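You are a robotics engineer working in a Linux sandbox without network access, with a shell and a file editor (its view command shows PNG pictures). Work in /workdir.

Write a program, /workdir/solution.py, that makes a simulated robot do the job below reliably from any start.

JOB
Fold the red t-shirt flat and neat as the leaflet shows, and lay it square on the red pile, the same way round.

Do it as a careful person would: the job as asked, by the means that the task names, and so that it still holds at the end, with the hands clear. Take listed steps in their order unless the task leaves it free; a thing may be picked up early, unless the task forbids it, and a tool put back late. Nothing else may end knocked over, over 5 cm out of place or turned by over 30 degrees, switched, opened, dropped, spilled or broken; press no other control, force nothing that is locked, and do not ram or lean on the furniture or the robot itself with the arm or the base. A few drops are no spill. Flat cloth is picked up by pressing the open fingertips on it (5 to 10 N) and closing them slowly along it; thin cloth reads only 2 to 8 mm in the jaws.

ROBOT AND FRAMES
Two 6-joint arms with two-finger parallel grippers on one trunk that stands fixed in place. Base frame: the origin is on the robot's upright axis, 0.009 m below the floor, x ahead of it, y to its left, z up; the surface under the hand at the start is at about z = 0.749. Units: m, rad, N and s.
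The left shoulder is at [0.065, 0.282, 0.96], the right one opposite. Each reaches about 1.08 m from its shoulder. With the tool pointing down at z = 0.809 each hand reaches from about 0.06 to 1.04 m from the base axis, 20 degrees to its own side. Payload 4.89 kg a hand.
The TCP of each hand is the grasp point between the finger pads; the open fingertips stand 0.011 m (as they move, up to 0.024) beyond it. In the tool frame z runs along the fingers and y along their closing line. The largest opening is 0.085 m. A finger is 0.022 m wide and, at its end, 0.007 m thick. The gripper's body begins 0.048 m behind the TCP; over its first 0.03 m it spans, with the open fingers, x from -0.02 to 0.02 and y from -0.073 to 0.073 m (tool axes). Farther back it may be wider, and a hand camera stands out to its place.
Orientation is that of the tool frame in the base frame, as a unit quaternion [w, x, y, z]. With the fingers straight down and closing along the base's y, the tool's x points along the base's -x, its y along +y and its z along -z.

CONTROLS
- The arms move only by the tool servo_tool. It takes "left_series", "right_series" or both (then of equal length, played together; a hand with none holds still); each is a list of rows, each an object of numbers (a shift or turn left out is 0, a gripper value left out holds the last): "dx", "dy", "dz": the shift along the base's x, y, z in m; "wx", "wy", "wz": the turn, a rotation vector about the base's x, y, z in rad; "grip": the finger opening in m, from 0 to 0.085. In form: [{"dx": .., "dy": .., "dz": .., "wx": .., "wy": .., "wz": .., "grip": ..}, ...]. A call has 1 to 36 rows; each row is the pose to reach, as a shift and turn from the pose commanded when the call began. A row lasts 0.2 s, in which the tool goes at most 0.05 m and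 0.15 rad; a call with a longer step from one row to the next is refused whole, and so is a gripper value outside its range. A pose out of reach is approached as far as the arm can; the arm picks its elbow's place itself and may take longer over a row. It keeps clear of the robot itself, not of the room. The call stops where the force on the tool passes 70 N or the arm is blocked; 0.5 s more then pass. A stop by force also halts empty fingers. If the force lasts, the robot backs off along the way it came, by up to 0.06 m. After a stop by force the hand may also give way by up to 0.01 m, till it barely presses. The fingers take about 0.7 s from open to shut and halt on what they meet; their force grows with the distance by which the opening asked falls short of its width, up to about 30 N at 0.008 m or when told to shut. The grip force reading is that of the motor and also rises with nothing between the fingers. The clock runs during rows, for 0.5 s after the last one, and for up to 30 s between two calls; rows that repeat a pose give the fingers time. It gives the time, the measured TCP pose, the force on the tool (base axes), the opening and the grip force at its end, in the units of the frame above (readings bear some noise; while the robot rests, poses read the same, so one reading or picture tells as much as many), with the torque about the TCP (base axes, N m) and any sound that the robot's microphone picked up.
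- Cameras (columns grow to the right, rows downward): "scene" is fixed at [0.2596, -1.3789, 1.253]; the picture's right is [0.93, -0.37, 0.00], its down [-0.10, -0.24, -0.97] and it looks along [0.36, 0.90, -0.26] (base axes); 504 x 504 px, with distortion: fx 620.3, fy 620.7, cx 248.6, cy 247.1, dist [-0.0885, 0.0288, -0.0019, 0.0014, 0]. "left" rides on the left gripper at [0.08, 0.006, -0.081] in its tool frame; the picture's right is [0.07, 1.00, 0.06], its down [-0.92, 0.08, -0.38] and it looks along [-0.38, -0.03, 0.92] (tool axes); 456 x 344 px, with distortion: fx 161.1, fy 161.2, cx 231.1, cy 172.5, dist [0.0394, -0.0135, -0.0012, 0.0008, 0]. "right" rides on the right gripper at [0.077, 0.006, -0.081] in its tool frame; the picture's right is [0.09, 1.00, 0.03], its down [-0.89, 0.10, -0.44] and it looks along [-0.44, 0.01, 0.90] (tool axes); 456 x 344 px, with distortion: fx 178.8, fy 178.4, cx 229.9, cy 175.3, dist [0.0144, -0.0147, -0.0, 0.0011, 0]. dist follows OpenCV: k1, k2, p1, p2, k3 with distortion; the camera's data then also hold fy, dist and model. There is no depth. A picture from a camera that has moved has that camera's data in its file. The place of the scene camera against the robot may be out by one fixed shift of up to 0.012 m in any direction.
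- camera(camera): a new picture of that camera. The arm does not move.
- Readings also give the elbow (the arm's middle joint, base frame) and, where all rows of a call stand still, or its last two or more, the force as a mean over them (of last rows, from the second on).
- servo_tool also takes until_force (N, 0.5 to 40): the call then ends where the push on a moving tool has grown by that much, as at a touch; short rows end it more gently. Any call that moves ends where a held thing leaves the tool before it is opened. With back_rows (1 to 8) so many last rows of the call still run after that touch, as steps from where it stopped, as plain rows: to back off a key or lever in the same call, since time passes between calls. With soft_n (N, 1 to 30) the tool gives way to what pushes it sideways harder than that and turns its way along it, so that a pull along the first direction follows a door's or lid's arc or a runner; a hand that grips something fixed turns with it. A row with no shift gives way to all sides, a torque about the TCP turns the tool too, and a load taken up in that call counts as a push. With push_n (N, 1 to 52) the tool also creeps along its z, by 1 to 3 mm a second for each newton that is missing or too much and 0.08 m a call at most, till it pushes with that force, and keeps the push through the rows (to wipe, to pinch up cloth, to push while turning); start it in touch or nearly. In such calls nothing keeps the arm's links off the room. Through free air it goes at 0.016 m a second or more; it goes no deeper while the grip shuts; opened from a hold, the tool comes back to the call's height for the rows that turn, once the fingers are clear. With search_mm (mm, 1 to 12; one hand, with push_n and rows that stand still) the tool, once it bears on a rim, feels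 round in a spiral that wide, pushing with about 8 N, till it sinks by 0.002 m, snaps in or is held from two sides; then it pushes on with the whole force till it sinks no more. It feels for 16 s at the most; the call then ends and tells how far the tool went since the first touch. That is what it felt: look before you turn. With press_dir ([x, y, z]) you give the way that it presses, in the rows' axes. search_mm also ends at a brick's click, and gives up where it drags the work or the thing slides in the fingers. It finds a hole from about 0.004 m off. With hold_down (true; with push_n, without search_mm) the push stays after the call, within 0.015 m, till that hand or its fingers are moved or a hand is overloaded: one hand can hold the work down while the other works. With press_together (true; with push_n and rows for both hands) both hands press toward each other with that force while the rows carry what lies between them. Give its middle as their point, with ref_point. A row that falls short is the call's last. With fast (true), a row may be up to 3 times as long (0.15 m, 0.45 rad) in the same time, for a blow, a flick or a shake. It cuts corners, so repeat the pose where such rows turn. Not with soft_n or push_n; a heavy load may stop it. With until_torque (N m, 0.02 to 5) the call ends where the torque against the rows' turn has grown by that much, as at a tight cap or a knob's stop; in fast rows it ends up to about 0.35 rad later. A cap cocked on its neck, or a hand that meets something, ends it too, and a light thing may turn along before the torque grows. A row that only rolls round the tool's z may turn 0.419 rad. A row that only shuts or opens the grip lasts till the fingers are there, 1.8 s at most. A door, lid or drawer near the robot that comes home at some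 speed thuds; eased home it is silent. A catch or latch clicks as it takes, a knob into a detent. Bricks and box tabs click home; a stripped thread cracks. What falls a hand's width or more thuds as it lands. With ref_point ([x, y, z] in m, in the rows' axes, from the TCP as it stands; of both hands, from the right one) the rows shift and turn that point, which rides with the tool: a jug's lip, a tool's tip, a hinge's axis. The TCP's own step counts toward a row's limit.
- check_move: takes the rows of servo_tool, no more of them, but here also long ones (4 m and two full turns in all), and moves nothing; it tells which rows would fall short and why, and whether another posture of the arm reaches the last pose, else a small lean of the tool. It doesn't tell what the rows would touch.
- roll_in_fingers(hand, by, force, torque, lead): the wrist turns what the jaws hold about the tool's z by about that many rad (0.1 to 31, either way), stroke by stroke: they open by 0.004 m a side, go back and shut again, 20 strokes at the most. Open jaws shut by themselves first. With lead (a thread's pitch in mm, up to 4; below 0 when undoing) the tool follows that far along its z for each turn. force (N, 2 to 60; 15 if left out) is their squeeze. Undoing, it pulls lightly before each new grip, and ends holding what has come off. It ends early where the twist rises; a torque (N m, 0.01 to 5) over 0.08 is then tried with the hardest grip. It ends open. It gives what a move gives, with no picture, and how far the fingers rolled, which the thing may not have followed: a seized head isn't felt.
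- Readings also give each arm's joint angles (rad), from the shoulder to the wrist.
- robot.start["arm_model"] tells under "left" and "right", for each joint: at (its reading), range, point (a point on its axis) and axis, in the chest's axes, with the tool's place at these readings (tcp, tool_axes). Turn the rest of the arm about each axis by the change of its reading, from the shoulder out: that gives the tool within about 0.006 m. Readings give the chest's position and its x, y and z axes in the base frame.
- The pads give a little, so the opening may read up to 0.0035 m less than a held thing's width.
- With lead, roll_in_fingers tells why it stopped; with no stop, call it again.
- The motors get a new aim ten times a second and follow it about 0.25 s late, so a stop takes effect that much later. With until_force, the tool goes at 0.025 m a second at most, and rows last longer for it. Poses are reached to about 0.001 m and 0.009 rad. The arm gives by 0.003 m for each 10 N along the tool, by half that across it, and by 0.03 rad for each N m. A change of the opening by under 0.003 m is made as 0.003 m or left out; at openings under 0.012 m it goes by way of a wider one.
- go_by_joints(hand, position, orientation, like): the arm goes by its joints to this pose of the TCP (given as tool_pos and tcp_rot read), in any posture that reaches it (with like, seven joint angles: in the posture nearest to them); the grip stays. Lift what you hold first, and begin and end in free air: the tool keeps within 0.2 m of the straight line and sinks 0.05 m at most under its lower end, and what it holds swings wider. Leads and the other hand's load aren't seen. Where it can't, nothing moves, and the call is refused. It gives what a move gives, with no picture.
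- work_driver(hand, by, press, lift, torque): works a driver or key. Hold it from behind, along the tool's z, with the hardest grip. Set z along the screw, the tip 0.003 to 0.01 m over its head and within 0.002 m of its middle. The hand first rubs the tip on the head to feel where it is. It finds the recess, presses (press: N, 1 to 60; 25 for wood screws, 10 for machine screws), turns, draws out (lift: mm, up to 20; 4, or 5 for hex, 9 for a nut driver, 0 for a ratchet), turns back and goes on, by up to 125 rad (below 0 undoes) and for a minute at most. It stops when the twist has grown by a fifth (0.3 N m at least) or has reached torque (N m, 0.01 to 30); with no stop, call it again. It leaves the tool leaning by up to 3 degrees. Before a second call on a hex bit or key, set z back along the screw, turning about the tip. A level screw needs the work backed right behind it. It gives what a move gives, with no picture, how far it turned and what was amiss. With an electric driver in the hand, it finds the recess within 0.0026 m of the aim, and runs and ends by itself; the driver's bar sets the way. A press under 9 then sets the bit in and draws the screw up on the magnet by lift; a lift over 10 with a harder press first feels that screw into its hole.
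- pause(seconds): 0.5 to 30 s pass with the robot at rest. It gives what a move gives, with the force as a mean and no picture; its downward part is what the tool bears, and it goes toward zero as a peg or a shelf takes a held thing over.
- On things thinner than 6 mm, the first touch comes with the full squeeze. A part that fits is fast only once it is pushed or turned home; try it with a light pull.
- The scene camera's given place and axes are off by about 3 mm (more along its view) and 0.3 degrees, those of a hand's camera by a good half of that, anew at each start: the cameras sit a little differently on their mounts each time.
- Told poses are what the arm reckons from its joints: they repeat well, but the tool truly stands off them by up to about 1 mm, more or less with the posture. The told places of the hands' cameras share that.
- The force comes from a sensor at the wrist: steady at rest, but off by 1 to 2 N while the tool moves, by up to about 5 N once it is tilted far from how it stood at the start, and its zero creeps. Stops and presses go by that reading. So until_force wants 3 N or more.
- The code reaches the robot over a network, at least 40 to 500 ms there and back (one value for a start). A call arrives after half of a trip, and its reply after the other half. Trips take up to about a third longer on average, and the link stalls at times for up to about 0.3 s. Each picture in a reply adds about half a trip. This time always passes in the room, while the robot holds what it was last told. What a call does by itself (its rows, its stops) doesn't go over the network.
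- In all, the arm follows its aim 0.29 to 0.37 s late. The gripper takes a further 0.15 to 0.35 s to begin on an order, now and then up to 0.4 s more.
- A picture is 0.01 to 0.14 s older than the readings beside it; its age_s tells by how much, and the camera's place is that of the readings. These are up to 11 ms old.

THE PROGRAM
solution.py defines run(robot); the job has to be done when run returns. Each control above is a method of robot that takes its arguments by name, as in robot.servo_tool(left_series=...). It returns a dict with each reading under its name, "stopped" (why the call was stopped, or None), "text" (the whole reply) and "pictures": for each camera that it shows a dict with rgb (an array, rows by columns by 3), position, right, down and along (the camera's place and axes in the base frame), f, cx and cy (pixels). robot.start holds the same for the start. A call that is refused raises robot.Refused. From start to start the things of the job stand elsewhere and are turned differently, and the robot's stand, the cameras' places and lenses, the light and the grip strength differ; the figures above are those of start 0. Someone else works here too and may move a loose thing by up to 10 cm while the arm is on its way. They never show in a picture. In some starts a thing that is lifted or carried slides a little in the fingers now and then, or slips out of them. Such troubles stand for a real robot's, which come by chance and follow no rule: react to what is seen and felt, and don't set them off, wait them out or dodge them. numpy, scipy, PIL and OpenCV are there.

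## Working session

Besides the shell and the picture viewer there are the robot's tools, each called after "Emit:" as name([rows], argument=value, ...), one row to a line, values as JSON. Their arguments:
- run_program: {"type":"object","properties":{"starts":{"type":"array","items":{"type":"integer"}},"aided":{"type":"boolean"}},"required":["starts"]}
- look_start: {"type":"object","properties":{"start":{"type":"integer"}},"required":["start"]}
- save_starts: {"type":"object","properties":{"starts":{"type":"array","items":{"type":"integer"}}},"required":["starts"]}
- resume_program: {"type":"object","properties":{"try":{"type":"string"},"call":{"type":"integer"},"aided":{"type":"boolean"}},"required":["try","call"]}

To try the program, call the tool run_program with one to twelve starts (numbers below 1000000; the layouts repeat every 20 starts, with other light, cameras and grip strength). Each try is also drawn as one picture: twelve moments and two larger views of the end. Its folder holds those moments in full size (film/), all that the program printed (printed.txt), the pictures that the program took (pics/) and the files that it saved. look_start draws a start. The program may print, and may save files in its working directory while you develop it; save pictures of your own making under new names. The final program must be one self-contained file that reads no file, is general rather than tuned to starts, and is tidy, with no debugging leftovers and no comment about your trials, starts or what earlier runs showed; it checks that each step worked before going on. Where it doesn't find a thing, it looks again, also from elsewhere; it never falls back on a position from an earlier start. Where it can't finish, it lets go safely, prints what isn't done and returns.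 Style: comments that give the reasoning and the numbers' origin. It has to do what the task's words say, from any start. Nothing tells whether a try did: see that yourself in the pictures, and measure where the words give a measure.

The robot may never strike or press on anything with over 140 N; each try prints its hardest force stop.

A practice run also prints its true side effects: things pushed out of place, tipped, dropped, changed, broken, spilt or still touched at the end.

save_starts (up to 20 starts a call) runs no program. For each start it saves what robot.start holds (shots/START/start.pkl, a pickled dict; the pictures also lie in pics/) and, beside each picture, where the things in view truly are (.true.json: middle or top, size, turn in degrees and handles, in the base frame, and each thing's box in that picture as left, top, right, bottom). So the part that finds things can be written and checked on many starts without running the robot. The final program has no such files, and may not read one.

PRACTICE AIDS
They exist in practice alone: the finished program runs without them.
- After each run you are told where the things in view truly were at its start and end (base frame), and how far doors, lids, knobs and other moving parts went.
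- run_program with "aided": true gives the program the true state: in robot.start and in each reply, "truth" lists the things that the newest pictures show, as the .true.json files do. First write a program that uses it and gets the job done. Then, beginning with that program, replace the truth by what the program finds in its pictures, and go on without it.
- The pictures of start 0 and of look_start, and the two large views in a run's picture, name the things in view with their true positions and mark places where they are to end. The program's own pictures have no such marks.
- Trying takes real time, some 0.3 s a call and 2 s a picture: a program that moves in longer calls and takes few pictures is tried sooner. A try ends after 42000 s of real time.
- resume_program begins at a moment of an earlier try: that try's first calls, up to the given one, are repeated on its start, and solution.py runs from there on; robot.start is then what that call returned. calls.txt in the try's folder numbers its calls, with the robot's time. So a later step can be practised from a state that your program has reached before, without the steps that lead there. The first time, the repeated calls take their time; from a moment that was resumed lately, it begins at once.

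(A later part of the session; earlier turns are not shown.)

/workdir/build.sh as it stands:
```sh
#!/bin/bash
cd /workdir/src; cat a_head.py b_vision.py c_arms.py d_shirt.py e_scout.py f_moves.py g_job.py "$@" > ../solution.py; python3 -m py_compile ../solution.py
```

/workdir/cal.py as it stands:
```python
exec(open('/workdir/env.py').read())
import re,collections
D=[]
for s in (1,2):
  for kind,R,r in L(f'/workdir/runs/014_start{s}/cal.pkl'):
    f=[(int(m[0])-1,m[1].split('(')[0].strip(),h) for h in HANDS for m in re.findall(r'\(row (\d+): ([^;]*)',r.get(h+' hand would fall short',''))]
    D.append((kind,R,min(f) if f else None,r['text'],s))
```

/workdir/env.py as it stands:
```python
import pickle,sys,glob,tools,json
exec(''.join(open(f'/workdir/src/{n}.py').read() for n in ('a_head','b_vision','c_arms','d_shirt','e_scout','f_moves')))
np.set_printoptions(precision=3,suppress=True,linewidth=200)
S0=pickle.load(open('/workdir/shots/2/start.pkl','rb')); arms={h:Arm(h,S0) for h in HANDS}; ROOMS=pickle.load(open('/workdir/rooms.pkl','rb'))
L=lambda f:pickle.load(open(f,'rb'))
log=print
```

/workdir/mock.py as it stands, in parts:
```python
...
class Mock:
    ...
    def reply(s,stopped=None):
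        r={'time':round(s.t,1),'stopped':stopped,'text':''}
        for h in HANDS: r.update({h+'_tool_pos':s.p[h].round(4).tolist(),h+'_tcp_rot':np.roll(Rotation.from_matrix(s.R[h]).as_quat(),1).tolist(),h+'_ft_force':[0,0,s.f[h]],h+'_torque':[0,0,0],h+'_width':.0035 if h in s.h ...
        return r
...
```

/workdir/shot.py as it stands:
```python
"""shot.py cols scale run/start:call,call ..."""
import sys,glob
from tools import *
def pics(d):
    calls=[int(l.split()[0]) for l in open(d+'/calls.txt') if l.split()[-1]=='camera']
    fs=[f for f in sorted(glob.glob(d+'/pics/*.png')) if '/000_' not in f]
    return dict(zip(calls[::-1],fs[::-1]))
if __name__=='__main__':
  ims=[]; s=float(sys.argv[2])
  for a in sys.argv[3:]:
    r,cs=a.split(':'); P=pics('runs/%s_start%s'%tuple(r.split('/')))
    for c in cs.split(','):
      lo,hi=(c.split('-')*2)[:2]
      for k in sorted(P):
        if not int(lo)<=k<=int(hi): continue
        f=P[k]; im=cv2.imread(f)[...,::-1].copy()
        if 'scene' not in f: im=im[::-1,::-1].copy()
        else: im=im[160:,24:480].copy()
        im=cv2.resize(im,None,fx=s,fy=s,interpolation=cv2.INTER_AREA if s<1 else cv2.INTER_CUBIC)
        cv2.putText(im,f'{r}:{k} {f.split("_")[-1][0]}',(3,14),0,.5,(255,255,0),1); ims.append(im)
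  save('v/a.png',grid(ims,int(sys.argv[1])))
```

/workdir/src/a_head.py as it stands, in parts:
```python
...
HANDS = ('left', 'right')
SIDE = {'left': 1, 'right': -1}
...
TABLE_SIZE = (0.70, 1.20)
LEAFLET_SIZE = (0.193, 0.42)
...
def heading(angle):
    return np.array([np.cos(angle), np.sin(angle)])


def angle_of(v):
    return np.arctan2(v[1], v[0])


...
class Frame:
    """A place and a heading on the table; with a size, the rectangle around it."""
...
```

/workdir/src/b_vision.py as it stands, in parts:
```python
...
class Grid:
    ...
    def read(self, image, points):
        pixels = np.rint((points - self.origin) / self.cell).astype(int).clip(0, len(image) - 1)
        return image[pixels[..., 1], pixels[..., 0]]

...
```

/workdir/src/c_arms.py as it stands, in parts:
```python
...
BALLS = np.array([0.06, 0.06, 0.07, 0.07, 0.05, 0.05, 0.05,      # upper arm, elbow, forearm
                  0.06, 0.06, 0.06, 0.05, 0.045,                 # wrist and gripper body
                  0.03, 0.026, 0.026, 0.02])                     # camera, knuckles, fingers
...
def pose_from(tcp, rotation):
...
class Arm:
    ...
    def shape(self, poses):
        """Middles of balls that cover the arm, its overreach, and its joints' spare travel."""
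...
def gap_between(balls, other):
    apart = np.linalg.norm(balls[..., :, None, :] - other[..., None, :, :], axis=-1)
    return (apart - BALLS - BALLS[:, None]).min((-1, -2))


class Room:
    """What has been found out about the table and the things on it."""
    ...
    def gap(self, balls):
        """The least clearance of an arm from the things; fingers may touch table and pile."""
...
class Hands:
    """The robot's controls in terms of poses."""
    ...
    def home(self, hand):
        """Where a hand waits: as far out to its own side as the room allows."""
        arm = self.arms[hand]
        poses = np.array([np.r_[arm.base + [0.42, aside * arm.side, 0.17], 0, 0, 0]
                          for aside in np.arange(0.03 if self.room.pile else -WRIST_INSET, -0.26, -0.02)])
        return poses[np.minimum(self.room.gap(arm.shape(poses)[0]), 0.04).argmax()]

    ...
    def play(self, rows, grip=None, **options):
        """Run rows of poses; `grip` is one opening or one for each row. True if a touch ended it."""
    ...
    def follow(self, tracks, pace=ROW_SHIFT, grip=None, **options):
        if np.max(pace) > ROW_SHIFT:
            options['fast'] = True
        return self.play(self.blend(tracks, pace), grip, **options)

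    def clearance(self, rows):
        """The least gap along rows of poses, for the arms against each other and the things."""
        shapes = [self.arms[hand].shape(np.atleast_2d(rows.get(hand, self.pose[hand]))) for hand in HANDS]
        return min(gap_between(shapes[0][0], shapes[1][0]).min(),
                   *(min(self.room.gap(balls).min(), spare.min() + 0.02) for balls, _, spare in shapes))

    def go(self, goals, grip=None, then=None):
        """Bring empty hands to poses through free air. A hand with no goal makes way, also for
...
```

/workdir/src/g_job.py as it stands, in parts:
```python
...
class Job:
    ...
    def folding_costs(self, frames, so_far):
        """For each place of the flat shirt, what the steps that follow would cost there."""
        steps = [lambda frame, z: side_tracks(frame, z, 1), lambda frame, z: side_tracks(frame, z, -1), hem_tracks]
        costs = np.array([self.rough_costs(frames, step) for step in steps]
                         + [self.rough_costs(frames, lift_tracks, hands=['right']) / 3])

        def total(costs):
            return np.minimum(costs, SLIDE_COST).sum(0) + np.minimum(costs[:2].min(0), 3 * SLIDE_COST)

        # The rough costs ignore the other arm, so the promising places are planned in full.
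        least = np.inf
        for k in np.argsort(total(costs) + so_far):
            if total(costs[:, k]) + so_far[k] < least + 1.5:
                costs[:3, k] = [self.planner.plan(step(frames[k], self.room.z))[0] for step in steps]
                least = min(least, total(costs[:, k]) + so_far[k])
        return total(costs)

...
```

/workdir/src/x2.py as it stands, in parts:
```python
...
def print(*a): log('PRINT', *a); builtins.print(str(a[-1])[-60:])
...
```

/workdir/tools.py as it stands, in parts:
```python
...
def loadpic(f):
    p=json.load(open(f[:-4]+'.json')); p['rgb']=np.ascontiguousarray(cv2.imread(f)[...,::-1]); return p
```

View /workdir/v/a.png

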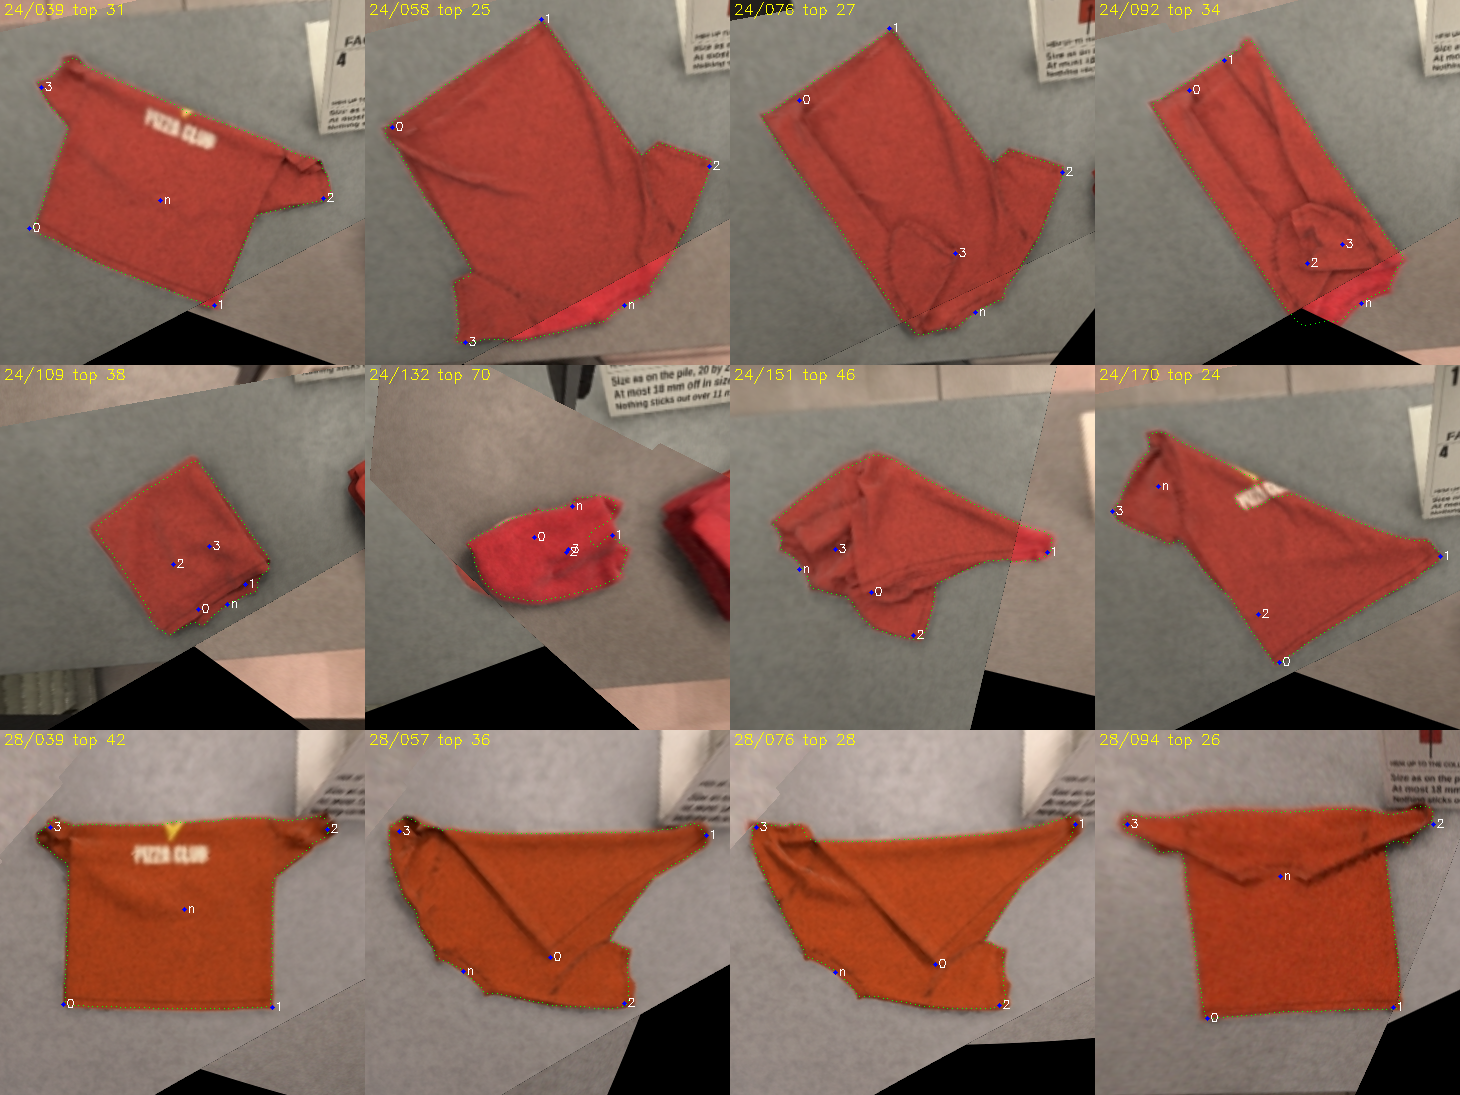

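```bash
cd /workdir && cat > /tmp/c.py <<'E'
exec(open('/workdir/cal.py').read())
from shot import pics
def pose_of(run,call,hand):
    d='/workdir/runs/'+run; p=tools.loadpic(pics(d)[call]); p0=tools.loadpic(f'{d}/pics/000_{hand}.png')
    A=lambda p:np.array([p['right'],p['down'],p['along']]).T
    R=A(p)@A(p0).T@np.diag([-1,1,-1.]); R=Rotation.from_matrix(R).as_matrix()
    q=pose_from(np.array(p['position'])-R@[.079,.006,-.081],R); qs=q+np.outer((0,1,-1),(0,0,0,2*np.pi,0,0)); return qs[arms[hand].shape(qs)[2].argmax()]
for run,cl,cr in (('013_start24',121,122),('013_start22',112,113),('013_start32',30,31),('013_start36',85,86),('013_start36',82,83)):
    P={'left':pose_of(run,cl,'left'),'right':pose_of(run,cr,'right')}; sh={h:arms[h].shape(P[h]) for h in HANDS}
    g=np.linalg.norm(sh['left'][0][:,None]-sh['right'][0],axis=-1)-BALLS-BALLS[:,None]
    print(run,P['left'],P['right'],'over',[round(float(sh[h][1]),3) for h in HANDS],'spare',[round(float(sh[h][2]),3) for h in HANDS],'gap',g.min().round(3),np.unravel_index(g.argmin(),g.shape))
    print('   ',sh['left'][0][:10].round(2).tolist())
print(arms['left'].base, S0['arm_model']['left']['point'])
E
PYTHONPATH=/workdir python3 /tmp/c.py
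```

```text
Traceback (most recent call last):
  File "/tmp/c.py", line 1, in <module>
    exec(open('/workdir/cal.py').read())
    ~~~~^^^^^^^^^^^^^^^^^^^^^^^^^^^^^^^^
  File "<string>", line 1, in <module>
  File "<string>", line 1, in <module>
  File "/workdir/tools.py", line 1, in <module>
    import numpy as np, cv2, pickle, json
ModuleNotFoundError: No module named 'cv2'
```

```bash
cd /workdir && echo $PYTHONPATH; sed -i '1s/.*/import sys; sys.path.insert(0,"\/workdir")\nimport pickle,sys,glob,tools,json/' env.py; python3 /tmp/c.py
```

```text
013_start24 [ 0.486 -0.38   0.898 -1.077  0.777 -0.038] [ 0.551 -0.514  0.89   2.073  0.231  0.074] over [-0.079, -0.44] spare [0.102, 0.083] gap 0.029 (np.int64(8), np.int64(0))
    [[0.0, 0.23, 1.05], [0.05, 0.13, 1.12], [0.1, 0.04, 1.19], [0.22, 0.1, 1.19], [0.26, 0.01, 1.15], [0.3, -0.07, 1.12], [0.34, -0.15, 1.08], [0.38, -0.23, 1.04], [0.26, -0.29, 1.04], [0.3, -0.37, 1.09]]
013_start22 [ 0.48   0.388  0.806 -2.094  0.166 -0.343] [ 0.42   0.27   0.808  1.041  0.547 -0.09 ] over [-0.535, -0.17] spare [0.024, 0.125] gap 0.033 (np.int64(8), np.int64(9))
    [[0.14, 0.31, 1.13], [0.15, 0.32, 1.26], [0.16, 0.32, 1.38], [0.1, 0.44, 1.38], [0.14, 0.47, 1.3], [0.19, 0.49, 1.22], [0.24, 0.52, 1.14], [0.28, 0.55, 1.05], [0.35, 0.43, 1.05], [0.44, 0.48, 1.05]]
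013_start32 [ 0.252 -0.173  1.243 -2.197 -0.004  0.004] [ 0.621 -0.437  1.239  0.945  0.006 -0.005] over [-0.059, -0.107] spare [0.165, 0.165] gap 0.048 (np.int64(11), np.int64(2))
    [[-0.03, 0.3, 1.12], [-0.0, 0.26, 1.24], [0.02, 0.22, 1.36], [0.14, 0.29, 1.36], [0.18, 0.21, 1.4], [0.23, 0.14, 1.43], [0.27, 0.06, 1.47], [0.32, -0.02, 1.51], [0.2, -0.09, 1.51], [0.25, -0.17, 1.51]]
013_start36 [ 0.798  0.056  0.829 -0.053 -0.036 -0.608] [ 0.448  0.144  0.815 -0.06  -0.036 -0.608] over [-0.139, -0.077] spare [0.111, 0.148] gap 0.03 (np.int64(2), np.int64(8))
    [[0.17, 0.27, 1.07], [0.27, 0.26, 1.15], [0.37, 0.25, 1.24], [0.38, 0.39, 1.24], [0.47, 0.38, 1.19], [0.55, 0.37, 1.14], [0.64, 0.36, 1.09], [0.72, 0.35, 1.04], [0.71, 0.22, 1.04], [0.81, 0.21, 1.05]]
013_start36 [ 0.796  0.03   0.752 -0.053 -0.036 -0.608] [ 0.446  0.119  0.752 -0.059 -0.036 -0.609] over [-0.139, -0.109] spare [0.111, 0.147] gap 0.042 (np.int64(1), np.int64(8))
    [[0.18, 0.27, 1.05], [0.29, 0.25, 1.13], [0.39, 0.24, 1.2], [0.41, 0.37, 1.2], [0.49, 0.36, 1.14], [0.57, 0.35, 1.08], [0.65, 0.34, 1.02], [0.72, 0.33, 0.96], [0.71, 0.2, 0.96], [0.8, 0.18, 0.97]]
[0.06 0.42 0.96] [[0.06, 0.42, 0.0], [0.0381, 0.2837, 0.0], [0.0381, 0.2837, 0.0], [0.0637, 0.4123, 0.425], [0.4409, 0.3518, 0.3372], [0.4208, 0.2264, 0.3372], [0.5194, 0.2106, 0.2371]]
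```

```bash
cd /workdir && cat > src/x5.py <<'E'

def run(robot):
    R0 = pickle.load(open('/workdir/rooms.pkl', 'rb'))[START]; r = Room()
    r.z = R0['z']; r.table = Frame(*R0['table'], TABLE_SIZE); r.leaflet = Frame(*R0['leaflet'], LEAFLET_SIZE); r.pile = Frame(*R0['pile'], (.26, .24))
    hands = Hands(robot, r); rng = np.random.default_rng(START); A = hands.arms; res = []; t0 = time.time()
    def rp(xy, z, hand, toward):
        out = xy - A[hand].base[:2]
        return np.r_[xy, z, angle_of(out) + rng.uniform(-2.2, 2.2), rng.uniform(0, .8) * heading(rng.uniform(0, 7)) + toward * rng.uniform(0, .6)]
    while time.time() - t0 < 420:
        c = np.array([rng.uniform(.3, .8), rng.uniform(-.55, .35)]); z = rng.choice([.88, .88, 1.05, 1.25]); d = heading(np.pi / 2 + rng.uniform(-1.7, 1.7))
        P = {h: rp(c + SIDE[h] * d * .05, z, h, -SIDE[h] * d) for h in HANDS}
        s = np.arange(.3, 0, -.005); R = {h: P[h] + np.outer(s * SIDE[h], np.r_[d, 0, 0, 0, 0]) for h in HANDS}
        sh = {h: A[h].shape(R[h]) for h in HANDS}; g = gap_between(sh['left'][0], sh['right'][0])
        if g[0] < .1 or g.min() > -.01: continue
        k = np.argmax(g < .09); e = np.argmax(g < max(-.03, g.min() + 1e-6)) + 1; R = {h: R[h][k:e][:36] for h in HANDS}
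        if any((sh[h][1][k:e] > 0).any() or (sh[h][2][k:e] < 0).any() or (r.gap(sh[h][0][k:e]) < .02).any() or sh[h][0][k:e, :, 2].min() < .87 for h in HANDS): continue
        try: hands.go({h: R[h][0] for h in HANDS}, 0.03)
        except Setback as x:
            if 'no clear' in str(x):
                if hands.clearance({}) < 0.0 and len(res) and res[-1][0] == 'stuck': break
                continue
            res.append(('go', dict(hands.pose), hands.reply['text']))
            try: hands.go({h: hands.home(h) for h in HANDS})
            except Setback: pass
            continue
        try: res.append(('touch' if hands.play(R, until_force=6) else 'free', dict(hands.pose), ''))
        except Setback: res.append(('stop', dict(hands.pose), hands.reply['text']))
        res[-1] += ({h: R[h][-1] for h in HANDS},)
        try: hands.follow({h: [R[h][0]] for h in HANDS})
        except Setback: pass
        pickle.dump(res, open('cal.pkl', 'wb'))
    print(len(res))
E
./build.sh dev.py x5.py
```

```text
(no output)
```

Emit:
run_program(starts=[1,4,6,8,13,19], aided=true)

```text
start 1: the program ran to its end; ended at 668 s after 190 calls; force stops 0; side effects: none; picture: runs/015_start1/film.png
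truly, at the start (base frame, m): red t-shirt middle [0.685, -0.056, 0.77], its own corners (two of the hem, then the upper outer ends) [[0.608, -0.034, 0.742], [0.673, -0.084, 0.744], [0.671, -0.141, 0.741], [0.631, 0.035, 0.741]], the middle of its top edge [0.784, -0.082, 0.749], 18% lying open; folded red t-shirt middle [0.613, -0.433, 0.792], turned -81.0 degrees; folded red t-shirt middle [0.62, -0.434, 0.771], turned -80.0 degrees; folded red t-shirt middle [0.625, -0.427, 0.75], turned -83.0 degrees
truly, at the end (base frame, m): red t-shirt middle [0.685, -0.056, 0.77], its own corners (two of the hem, then the upper outer ends) [[0.608, -0.034, 0.742], [0.673, -0.084, 0.744], [0.671, -0.141, 0.741], [0.631, 0.035, 0.741]], the middle of its top edge [0.784, -0.082, 0.749], 18% lying open; folded red t-shirt middle [0.613, -0.433, 0.792], turned -81.0 degrees; folded red t-shirt middle [0.62, -0.434, 0.771], turned -80.0 degrees; folded red t-shirt middle [0.625, -0.427, 0.75], turned -83.0 degrees
65

start 4: the program ran to its end; ended at 671 s after 177 calls; force stops 0; side effects: none; picture: runs/015_start4/film.png
truly, at the start (base frame, m): red t-shirt middle [0.583, -0.032, 0.761], its own corners (two of the hem, then the upper outer ends) [[0.506, -0.01, 0.732], [0.571, -0.06, 0.735], [0.569, -0.117, 0.732], [0.529, 0.059, 0.732]], the middle of its top edge [0.682, -0.058, 0.74], 17% lying open; folded red t-shirt middle [0.522, -0.444, 0.783], turned -60.0 degrees; shirt leaflet middle [0.858, -0.415, 0.863], turned -83.0 degrees; folded red t-shirt middle [0.528, -0.449, 0.762], turned -59.0 degrees; folded red t-shirt middle [0.53, -0.441, 0.741], turned -62.0 degrees
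truly, at the end (base frame, m): red t-shirt middle [0.583, -0.032, 0.761], its own corners (two of the hem, then the upper outer ends) [[0.506, -0.01, 0.732], [0.571, -0.06, 0.735], [0.569, -0.117, 0.732], [0.529, 0.059, 0.732]], the middle of its top edge [0.682, -0.058, 0.74], 17% lying open
61

start 6: the program ran to its end; ended at 691 s after 194 calls; force stops 0; side effects: none; picture: runs/015_start6/film.png
truly, at the start (base frame, m): red t-shirt middle [0.746, 0.104, 0.775], its own corners (two of the hem, then the upper outer ends) [[0.684, 0.157, 0.747], [0.723, 0.083, 0.75], [0.697, 0.032, 0.746], [0.735, 0.209, 0.746]], the middle of its top edge [0.824, 0.039, 0.755], 18% lying open; folded red t-shirt middle [0.658, -0.318, 0.797], turned -103.0 degrees; folded red t-shirt middle [0.659, -0.333, 0.776], turned -102.0 degrees; folded red t-shirt middle [0.665, -0.329, 0.756], turned -104.0 degrees
truly, at the end (base frame, m): red t-shirt middle [0.746, 0.104, 0.775], its own corners (two of the hem, then the upper outer ends) [[0.684, 0.157, 0.747], [0.723, 0.083, 0.75], [0.697, 0.032, 0.746], [0.735, 0.209, 0.746]], the middle of its top edge [0.824, 0.039, 0.755], 18% lying open
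67

start 8: the program ran to its end; ended at 677 s after 185 calls; force stops 0; side effects: none; picture: runs/015_start8/film.png
truly, at the start (base frame, m): red t-shirt middle [0.624, 0.07, 0.765], its own corners (two of the hem, then the upper outer ends) [[0.544, 0.059, 0.737], [0.625, 0.039, 0.74], [0.646, -0.014, 0.736], [0.539, 0.131, 0.736]], the middle of its top edge [0.725, 0.085, 0.745], 18% lying open; folded red t-shirt middle [0.632, -0.452, 0.787], turned -72.0 degrees; shirt leaflet middle [0.913, -0.302, 0.868], turned -91.0 degrees; folded red t-shirt middle [0.639, -0.453, 0.766], turned -71.0 degrees; folded red t-shirt middle [0.643, -0.444, 0.746], turned -74.0 degrees
truly, at the end (base frame, m): red t-shirt middle [0.624, 0.07, 0.765], its own corners (two of the hem, then the upper outer ends) [[0.544, 0.059, 0.737], [0.625, 0.039, 0.74], [0.646, -0.014, 0.736], [0.539, 0.131, 0.736]], the middle of its top edge [0.725, 0.085, 0.745], 18% lying open
64

start 13: the program ran to its end; ended at 688 s after 189 calls; force stops 0; side effects: none; picture: runs/015_start13/film.png
truly, at the start (base frame, m): red t-shirt middle [0.687, 0.023, 0.762], its own corners (two of the hem, then the upper outer ends) [[0.62, 0.067, 0.733], [0.667, -0.001, 0.736], [0.648, -0.055, 0.733], [0.663, 0.125, 0.733]], the middle of its top edge [0.773, -0.033, 0.741], 17% lying open; folded red t-shirt middle [0.602, -0.456, 0.784], turned -93.0 degrees; folded red t-shirt middle [0.607, -0.463, 0.763], turned -92.0 degrees; folded red t-shirt middle [0.61, -0.459, 0.742], turned -95.0 degrees; shirt leaflet middle [0.987, -0.432, 0.865], turned -92.0 degrees
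truly, at the end (base frame, m): red t-shirt middle [0.687, 0.023, 0.762], its own corners (two of the hem, then the upper outer ends) [[0.62, 0.067, 0.733], [0.667, -0.001, 0.736], [0.648, -0.055, 0.733], [0.663, 0.125, 0.733]], the middle of its top edge [0.773, -0.033, 0.741], 17% lying open; folded red t-shirt middle [0.602, -0.456, 0.784], turned -93.0 degrees; folded red t-shirt middle [0.607, -0.463, 0.763], turned -92.0 degrees; folded red t-shirt middle [0.61, -0.459, 0.742], turned -95.0 degrees
66

start 19: the program ran to its end; ended at 689 s after 188 calls; force stops 0; side effects: none; picture: runs/015_start19/film.png
truly, at the start (base frame, m): red t-shirt middle [0.982, 0.034, 0.777], its own corners (two of the hem, then the upper outer ends) [[0.923, 0.088, 0.749], [0.959, 0.014, 0.751], [0.932, -0.037, 0.748], [0.975, 0.138, 0.748]], the middle of its top edge [1.058, -0.035, 0.757], 18% lying open; folded red t-shirt middle [0.893, -0.518, 0.799], turned -76.0 degrees
truly, at the end (base frame, m): red t-shirt middle [0.982, 0.034, 0.777], its own corners (two of the hem, then the upper outer ends) [[0.923, 0.088, 0.749], [0.959, 0.014, 0.751], [0.932, -0.037, 0.748], [0.975, 0.138, 0.748]], the middle of its top edge [1.058, -0.035, 0.757], 18% lying open
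65
```

```bash
cd /workdir && cat > /tmp/c.py <<'E'
exec(open('/workdir/env.py').read())
import collections,re
X=[r for f in glob.glob('/workdir/runs/015_*/cal.pkl') for r in L(f)]
print(collections.Counter((r[0],re.sub(r'[\d.]+','#',r[2].split('\n')[0])[:110]) for r in X).most_common(8))
C=collections.defaultdict(list)
for r in X:
    P=r[1]; sh={h:arms[h].shape(P[h]) for h in HANDS}
    g=np.linalg.norm(sh['left'][0][:,None]-sh['right'][0],axis=-1)-BALLS-BALLS[:,None]
    C[r[0],tuple(sorted(map(int,np.unravel_index(g.argmin(),g.shape))))].append(int(g.min()*1000))
for k,v in sorted(C.items()): print(k,sorted(v))
print([r[2] for r in X if r[0]=='stop'][0][:500])
E
python3 /tmp/c.py | cut -c1-900
```

```text
[(('free', ''), 161), (('touch', ''), 89), (('stop', 'time: #'), 83), (('go', 'time: #'), 50)]
('free', (0, 9)) [-13]
('free', (0, 12)) [-24, -22]
('free', (1, 9)) [42]
('free', (8, 9)) [-38, -37, -36, -35, -35, -35, -34, -34, -34, -34, -33, -33, -33, -33, -33, -32, -32, -32, -32, -31, -31, -31, -30, -30, -29, -29, -28, -28, -27, -26, -23, -21, -21, -20, -20, -19, -19, -17, -15, -15, -14, -14, -14, -14, -14, -14, -12, -10, -10, 9, 23, 24, 29, 31, 34, 45, 49, 61]
('free', (8, 10)) [-27, -26, -15, 34, 47]
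('free', (8, 11)) [75]
('free', (9, 9)) [-36, -36, -35, -34, -33, -33, -33, -33, -31, -31, -31, -31, -31, -29, -28, -27, -25, -22, -22, -21, -20, -20, -19, -19, -18, -18, -15, -12, -11]
('free', (9, 10)) [-24]
('free', (10, 12)) [-24, -24, -22, 7]
('free', (11, 12)) [-25, -23, -21, -20, -19, -18, -18, -18, -16, -14, -14, -14, -14, -13, -11, -11, -11, -11]
('free', (11, 13)) [-10]
('free', (12, 12)) [-33, -30, -28, -25, -20, -18, -17, -17, -16, -16, -16, -15, -14, 22]
('free', (12, 13)) [-32, -31, -27, -22, -19, -15, -15, -11, -11, -7]
('free', (12, 14)) [-27, -25, -22, -18, -18, -17, -16, -16, -14, -12, -12, -11, -11, -10]
('free', (13, 13)) [-12]
('free', (14, 14)) [-10]
('go', (0, 9)) [25, 49, 51, 52, 66, 72, 79, 84]
('go', (0, 10)) [41, 50, 52, 53, 57, 60, 79, 83, 84, 85, 100]
('go', (0, 11)) [47, 49, 68, 92, 93, 98]
('go', (0, 13)) [76, 107]
('go', (0, 14)) [36, 45, 56, 61, 68, 116, 145]
('go', (0, 15)) [71, 71]
('go', (1, 9)) [46]
('go', (1, 13)) [96]
('go', (1, 14)) [51, 92]
('go', (2, 9)) [12, 128, 130]
('go', (2, 10)) [42, 52]
('go', (2, 13)) [47, 77]
('go', (2, 14)) [59, 95]
('go', (8, 9)) [99]
('stop', (0, 9)) [-12, -11, -11, -4, -4, 22, 30, 30, 32, 39, 69, 74]
('stop', (0, 10)) [76, 88]
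('stop', (0, 11)) [9, 51]
('stop', (0, 12)) [-21]
('stop', (0, 13)) [-10, 14]
('stop', (0, 14)) [25, 70]
('stop', (0, 15)) [78]
('stop', (1, 9)) [-19, -14, 2, 28, 33]
('stop', (1, 12)) [8]
('stop', (1, 14)) [39, 58]
('stop', (1, 15)) [5, 26, 29, 30]
('stop', (2, 9)) [17, 27, 31, 36]
('stop', (2, 11)) [44]
('stop', (2, 12)) [31]
('stop', (2, 13)) [59]
('stop', (2, 14)) [37, 45, 59, 87]
('stop', (8, 9)) [-25, -24, -18, -16, -15, -13, -12, -12, -12, -11, -11, -10, -9, -9, -8, -8, -7, -1]
('stop', (8, 10)) [-27, -21, -13, -9, -4, -4, -1, 0]
('stop', (9, 9)) [-21, -21, -20, -18, -15, -14, -14, -10, -9]
('stop', (9, 10)) [-18, -13]
('stop', (10, 12)) [-16]
('touch', (8, 9)) [-29, -27, -26, -20, -19, -18, -16, -12, -10, -6]
('touch', (8, 12)) [0]
('touch', (9, 9)) [-23, -22, -21, -21, -19, -18, -16, -9, -8, 2]
('touch', (9, 10)) [-23, -8]
('touch', (10, 12)) [-26, -22, -19, -19, -18, -13]
('touch', (11, 12)) [-30, -29, -25, -21, -20, -20, -17, -17, -17, -16, -15, -14, -14, -14, -14, -12, -11, -10, -9, -6, -4, -4, -4]
('touch', (11, 13)) [-4, 11]
('touch', (11, 14)) [-2, 0]
('touch', (12, 12)) [-27, -24, -20, -19]
('touch', (12, 13)) [-29, -26, -25, -25, -23, -21, -19, -17, -14, -14, -13, -12, -11]
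('touch', (12, 14)) [-23, -22, -22, -22, -20, -19, -18, -17, -17, -16, -13, -10, -5]
('touch', (13, 13)) [3]
('touch', (13, 14)) [0]
('touch', (14, 14)) [0]
time: 19.0
left_tool_pos: [0.4845, 0.0926, 1.0677]
left_tcp_rot: [-0.334, 0.452, 0.819, -0.118]
left_ft_force: [0.6, -2.7, -0.5]
left_torque: [0.33, 0.04, -0.26]
left_width: 0.0296
left_finger_force: 0.1
left_joint angles: [0.347, 0.494, 0.0, 1.127, 0.904, 1.45, -0.707]
left_elbow: [0.247, 0.3451, 1.3341]
right_tool_pos: [0.402, -0.0109, 1.0695]
right_tcp_rot: [0.044, 0.943, -0.049, -0.326]
right_ft_force: [-1.5, 1.2, 1.2]
right_torque: [-0.09, -0.27, 0.15]
right_width: 0.0304
right_finger_force
```

```bash
cd /workdir && cat > /tmp/c.py <<'E'
exec(open('/workdir/env.py').read())
import collections,re
X=[r for f in glob.glob('/workdir/runs/015_*/cal.pkl') for r in L(f)]
print(collections.Counter((r[0],re.sub(r'[\d.]+','#',' '.join(l for l in r[2].split('\n') if not re.match('time|left_|right_|chest',l)))[:150].replace('left','H').replace('right','H')) for r in X).most_common(12))
def seg(p,a,b):
    t=np.clip((p-a)@(b-a)/((b-a)@(b-a)),0,1); return np.linalg.norm(p-a-t[:,None]*(b-a),axis=1),t
for r in X:
    P=r[1]; B={h:arms[h].shape(P[h])[0] for h in HANDS}
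    if r[0] not in('go','stop') or gap_between(B['left'],B['right'])<0.0: continue
    o=[]
    for h,k in (HANDS,HANDS[::-1]):
        e=B[k][2]; s=B[k][0]-(e-B[k][0])*2/3; d,t=seg(B[h],s,e); j=(d-BALLS).argmin(); o.append((round((d-BALLS)[j]*1000),int(j),round(float(t[j]),1)))
    c=min((round((np.hypot(*b[:2])-R)*1000),j,round(float(b[2]),2)) for h in HANDS for j,(b,R) in enumerate(zip(B[h],BALLS)))
    print(r[0][0],'body' if 'body' in r[2] else 'arm' if 'other arm' in r[2] else '?',min(o),c,end=' | ')
E
python3 /tmp/c.py | cut -c1-6000
```

```text
[(('free', ''), 161), (('touch', ''), 89), (('stop', "H joints allow a turn about the tool's z of: [#, -#] H joints allow a turn about the tool's z of: [#, -#] stops so far: # stopped in row # (lef"), 53), (('go', 'H hand out of reach, approached as far as the arm can: row # (row #: the arm would meet the other arm; short by # m and # rad) H joints allow a '), 24), (('stop', 'H hand out of reach, approached as far as the arm can: row # (row #: the arm would meet the other arm; short by # m and # rad) H joints allow a '), 21), (('go', "H hand out of reach, approached as far as the arm can: row # (row #: the arm would meet the robot's body; short by # m and # rad) H joints allow"), 11), (('go', "H hand out of reach, approached as far as the arm can: row # (row #: the arm would meet the robot's body; short by # m and # rad) H joints allo"), 7), (('go', 'H hand out of reach, approached as far as the arm can: row # (row #: the arm would meet the other arm; short by # m and # rad) H hand out of re'), 6), (('stop', "H joints allow a turn about the tool's z of: [#, #] H joints allow a turn about the tool's z of: [#, -#] stops so far: # stopped in row # (H"), 5), (('stop', 'H hand out of reach, approached as far as the arm can: row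 # (row #: the arm would meet the other arm; short by # m and # rad) H joints allow a'), 2), (('go', 'H hand out of reach, approached as far as the arm can: row # (row #: the arm would meet the other arm; short by # m and # rad) H joints allow a'), 2), (('stop', "H joints allow a turn about the tool's z of: [#, -#] H joints allow a turn about the tool's z of: [#, #] stops so far: # stopped in row # (H"), 1)]
g body (191, 9, 0.9) (-9, 9, 1.33) | g body (172, 14, 0.3) (-40, 8, 1.29) | s arm (98, 15, 0.8) (79, 8, 1.46) | s arm (101, 15, 0.2) (-14, 5, 1.31) | g arm (83, 14, 0.0) (25, 8, 1.11) | g arm (119, 10, 0.9) (15, 8, 1.41) | g arm (88, 15, 0.2) (51, 8, 1.29) | g arm (75, 12, 0.0) (66, 8, 1.09) | g arm (111, 10, 0.9) (57, 8, 1.41) | g arm (108, 10, 0.3) (117, 2, 1.34) | g body (151, 13, 0.8) (-35, 8, 1.39) | g body (123, 12, 0.0) (-34, 8, 1.13) | s arm (65, 9, 0.2) (73, 2, 1.3) | g body (116, 14, 0.3) (-23, 8, 1.18) | g body (120, 9, 0.3) (-8, 8, 1.14) | g body (201, 9, 1.0) (28, 8, 1.52) | g body (166, 13, 0.4) (-36, 8, 1.29) | g arm (93, 14, 0.0) (-13, 8, 1.16) | s arm (88, 9, 0.9) (118, 2, 1.34) | g body (150, 14, 0.8) (-35, 8, 1.42) | g body (112, 15, 0.2) (8, 8, 1.28) | s arm (87, 9, 1.0) (138, 2, 1.35) | g arm (79, 14, 0.0) (47, 8, 1.13) | g arm (100, 11, 0.1) (120, 2, 1.34) | g body (148, 14, 0.8) (-1, 8, 1.49) | s arm (62, 9, 0.7) (45, 8, 1.25) | g arm (85, 14, 0.2) (-8, 8, 1.17) | s arm (85, 9, 0.8) (36, 8, 1.31) | g arm (92, 14, 0.0) (-15, 8, 1.14) | s arm (78, 12, 0.0) (6, 8, 1.09) | s arm (106, 14, 1.0) (104, 8, 1.5) | s arm (115, 14, 0.8) (87, 8, 1.52) | g body (132, 13, 0.8) (-15, 8, 1.45) | s arm (94, 12, 0.9) (163, 8, 1.43) | s arm (114, 14, 0.8) (50, 8, 1.47) | g arm (83, 14, 0.2) (96, 8, 1.18) | g body (119, 13, 0.2) (-14, 8, 1.2) | g arm (67, 12, 0.0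) (11, 8, 1.13) | s arm (89, 14, 0.2) (29, 5, 1.3) | g arm (82, 14, 0.2) (61, 6, 1.28) | s arm (97, 15, 0.0) (-53, 8, 1.08) | g body (216, 9, 1.0) (1, 8, 1.49) | s arm (78, 9, 0.3) (37, 2, 1.26) | s arm (68, 12, 0.7) (119, 2, 1.34) | g arm (107, 13, 0.9) (136, 8, 1.36) | s arm (89, 15, 0.7) (131, 8, 1.37) | s arm (103, 14, 0.9) (101, 8, 1.48) | s arm (65, 15, 0.7) (88, 8, 1.31) | g arm (76, 9, 0.3) (83, 8, 1.04) | g arm (77, 14, 0.2) (23, 8, 1.16) | s arm (87, 9, 0.8) (153, 2, 1.36) | s arm (80, 15, 0.2) (83, 2, 1.31) | g arm (93, 15, 0.1) (108, 5, 1.31) | g arm (94, 14, 0.1) (5, 8, 1.03) | s arm (208, 8, 1.0) (176, 1, 1.15) | g arm (91, 10, 0.2) (11, 8, 1.05) | s arm (93, 14, 0.8) (124, 8, 1.4) | s arm (88, 9, 0.8) (106, 2, 1.33) | s arm (98, 10, 0.2) (53, 8, 1.08) | g body (82, 9, 1.0) (19, 8, 1.48) | g arm (95, 14, 0.0) (48, 8, 1.21) | s arm (74, 13, 0.4) (143, 8, 1.26) | s arm (86, 15, 0.7) (132, 2, 1.34) | g arm (106, 14, 0.8) (126, 8, 1.44) | s arm (84, 10, 0.2) (70, 8, 1.03) | s arm (69, 11, 0.4) (119, 5, 1.33) | s arm (70, 9, 0.2) (75, 8, 1.06) | s body (157, 14, 1.0) (2, 8, 1.47) | g arm (96, 10, 0.3) (76, 8, 1.11) | g arm (100, 11, 0.0) (117, 2, 1.34) | g arm (101, 11, 0.2) (128, 8, 1.19) | g arm (101, 11, 0.1) (0, 8, 1.16) | g arm (88, 13, 0.0) (33, 8, 1.14) | s arm (105, 9, 0.9) (151, 2, 1.34) | s arm (85, 13, 0.8) (32, 8, 1.45) | g arm (102, 9, 0.8) (75, 8, 1.32) | s arm (94, 15, 0.1) (35, 6, 1.3) | g body (127, 15, 0.5) (-21, 8, 1.33) | g arm (92, 10, 0.2) (0, 8, 1.12) | s arm (87, 13, 0.0) (-19, 8, 1.13) | g arm (113, 14, 0.8) (104, 8, 1.42) | g arm (74, 12, 0.0) (96, 2, 1.32) | g arm (94, 14, 0.1) (-13, 8, 1.18) | s arm (117, 13, 0.9) (-27, 8, 1.38) | g body (142, 9, 0.3) (-44, 8, 1.13) | g body (206, 14, 0.4) (-51, 9, 1.27) | s arm (98, 11, 0.1) (56, 8,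 1.06) | 
```

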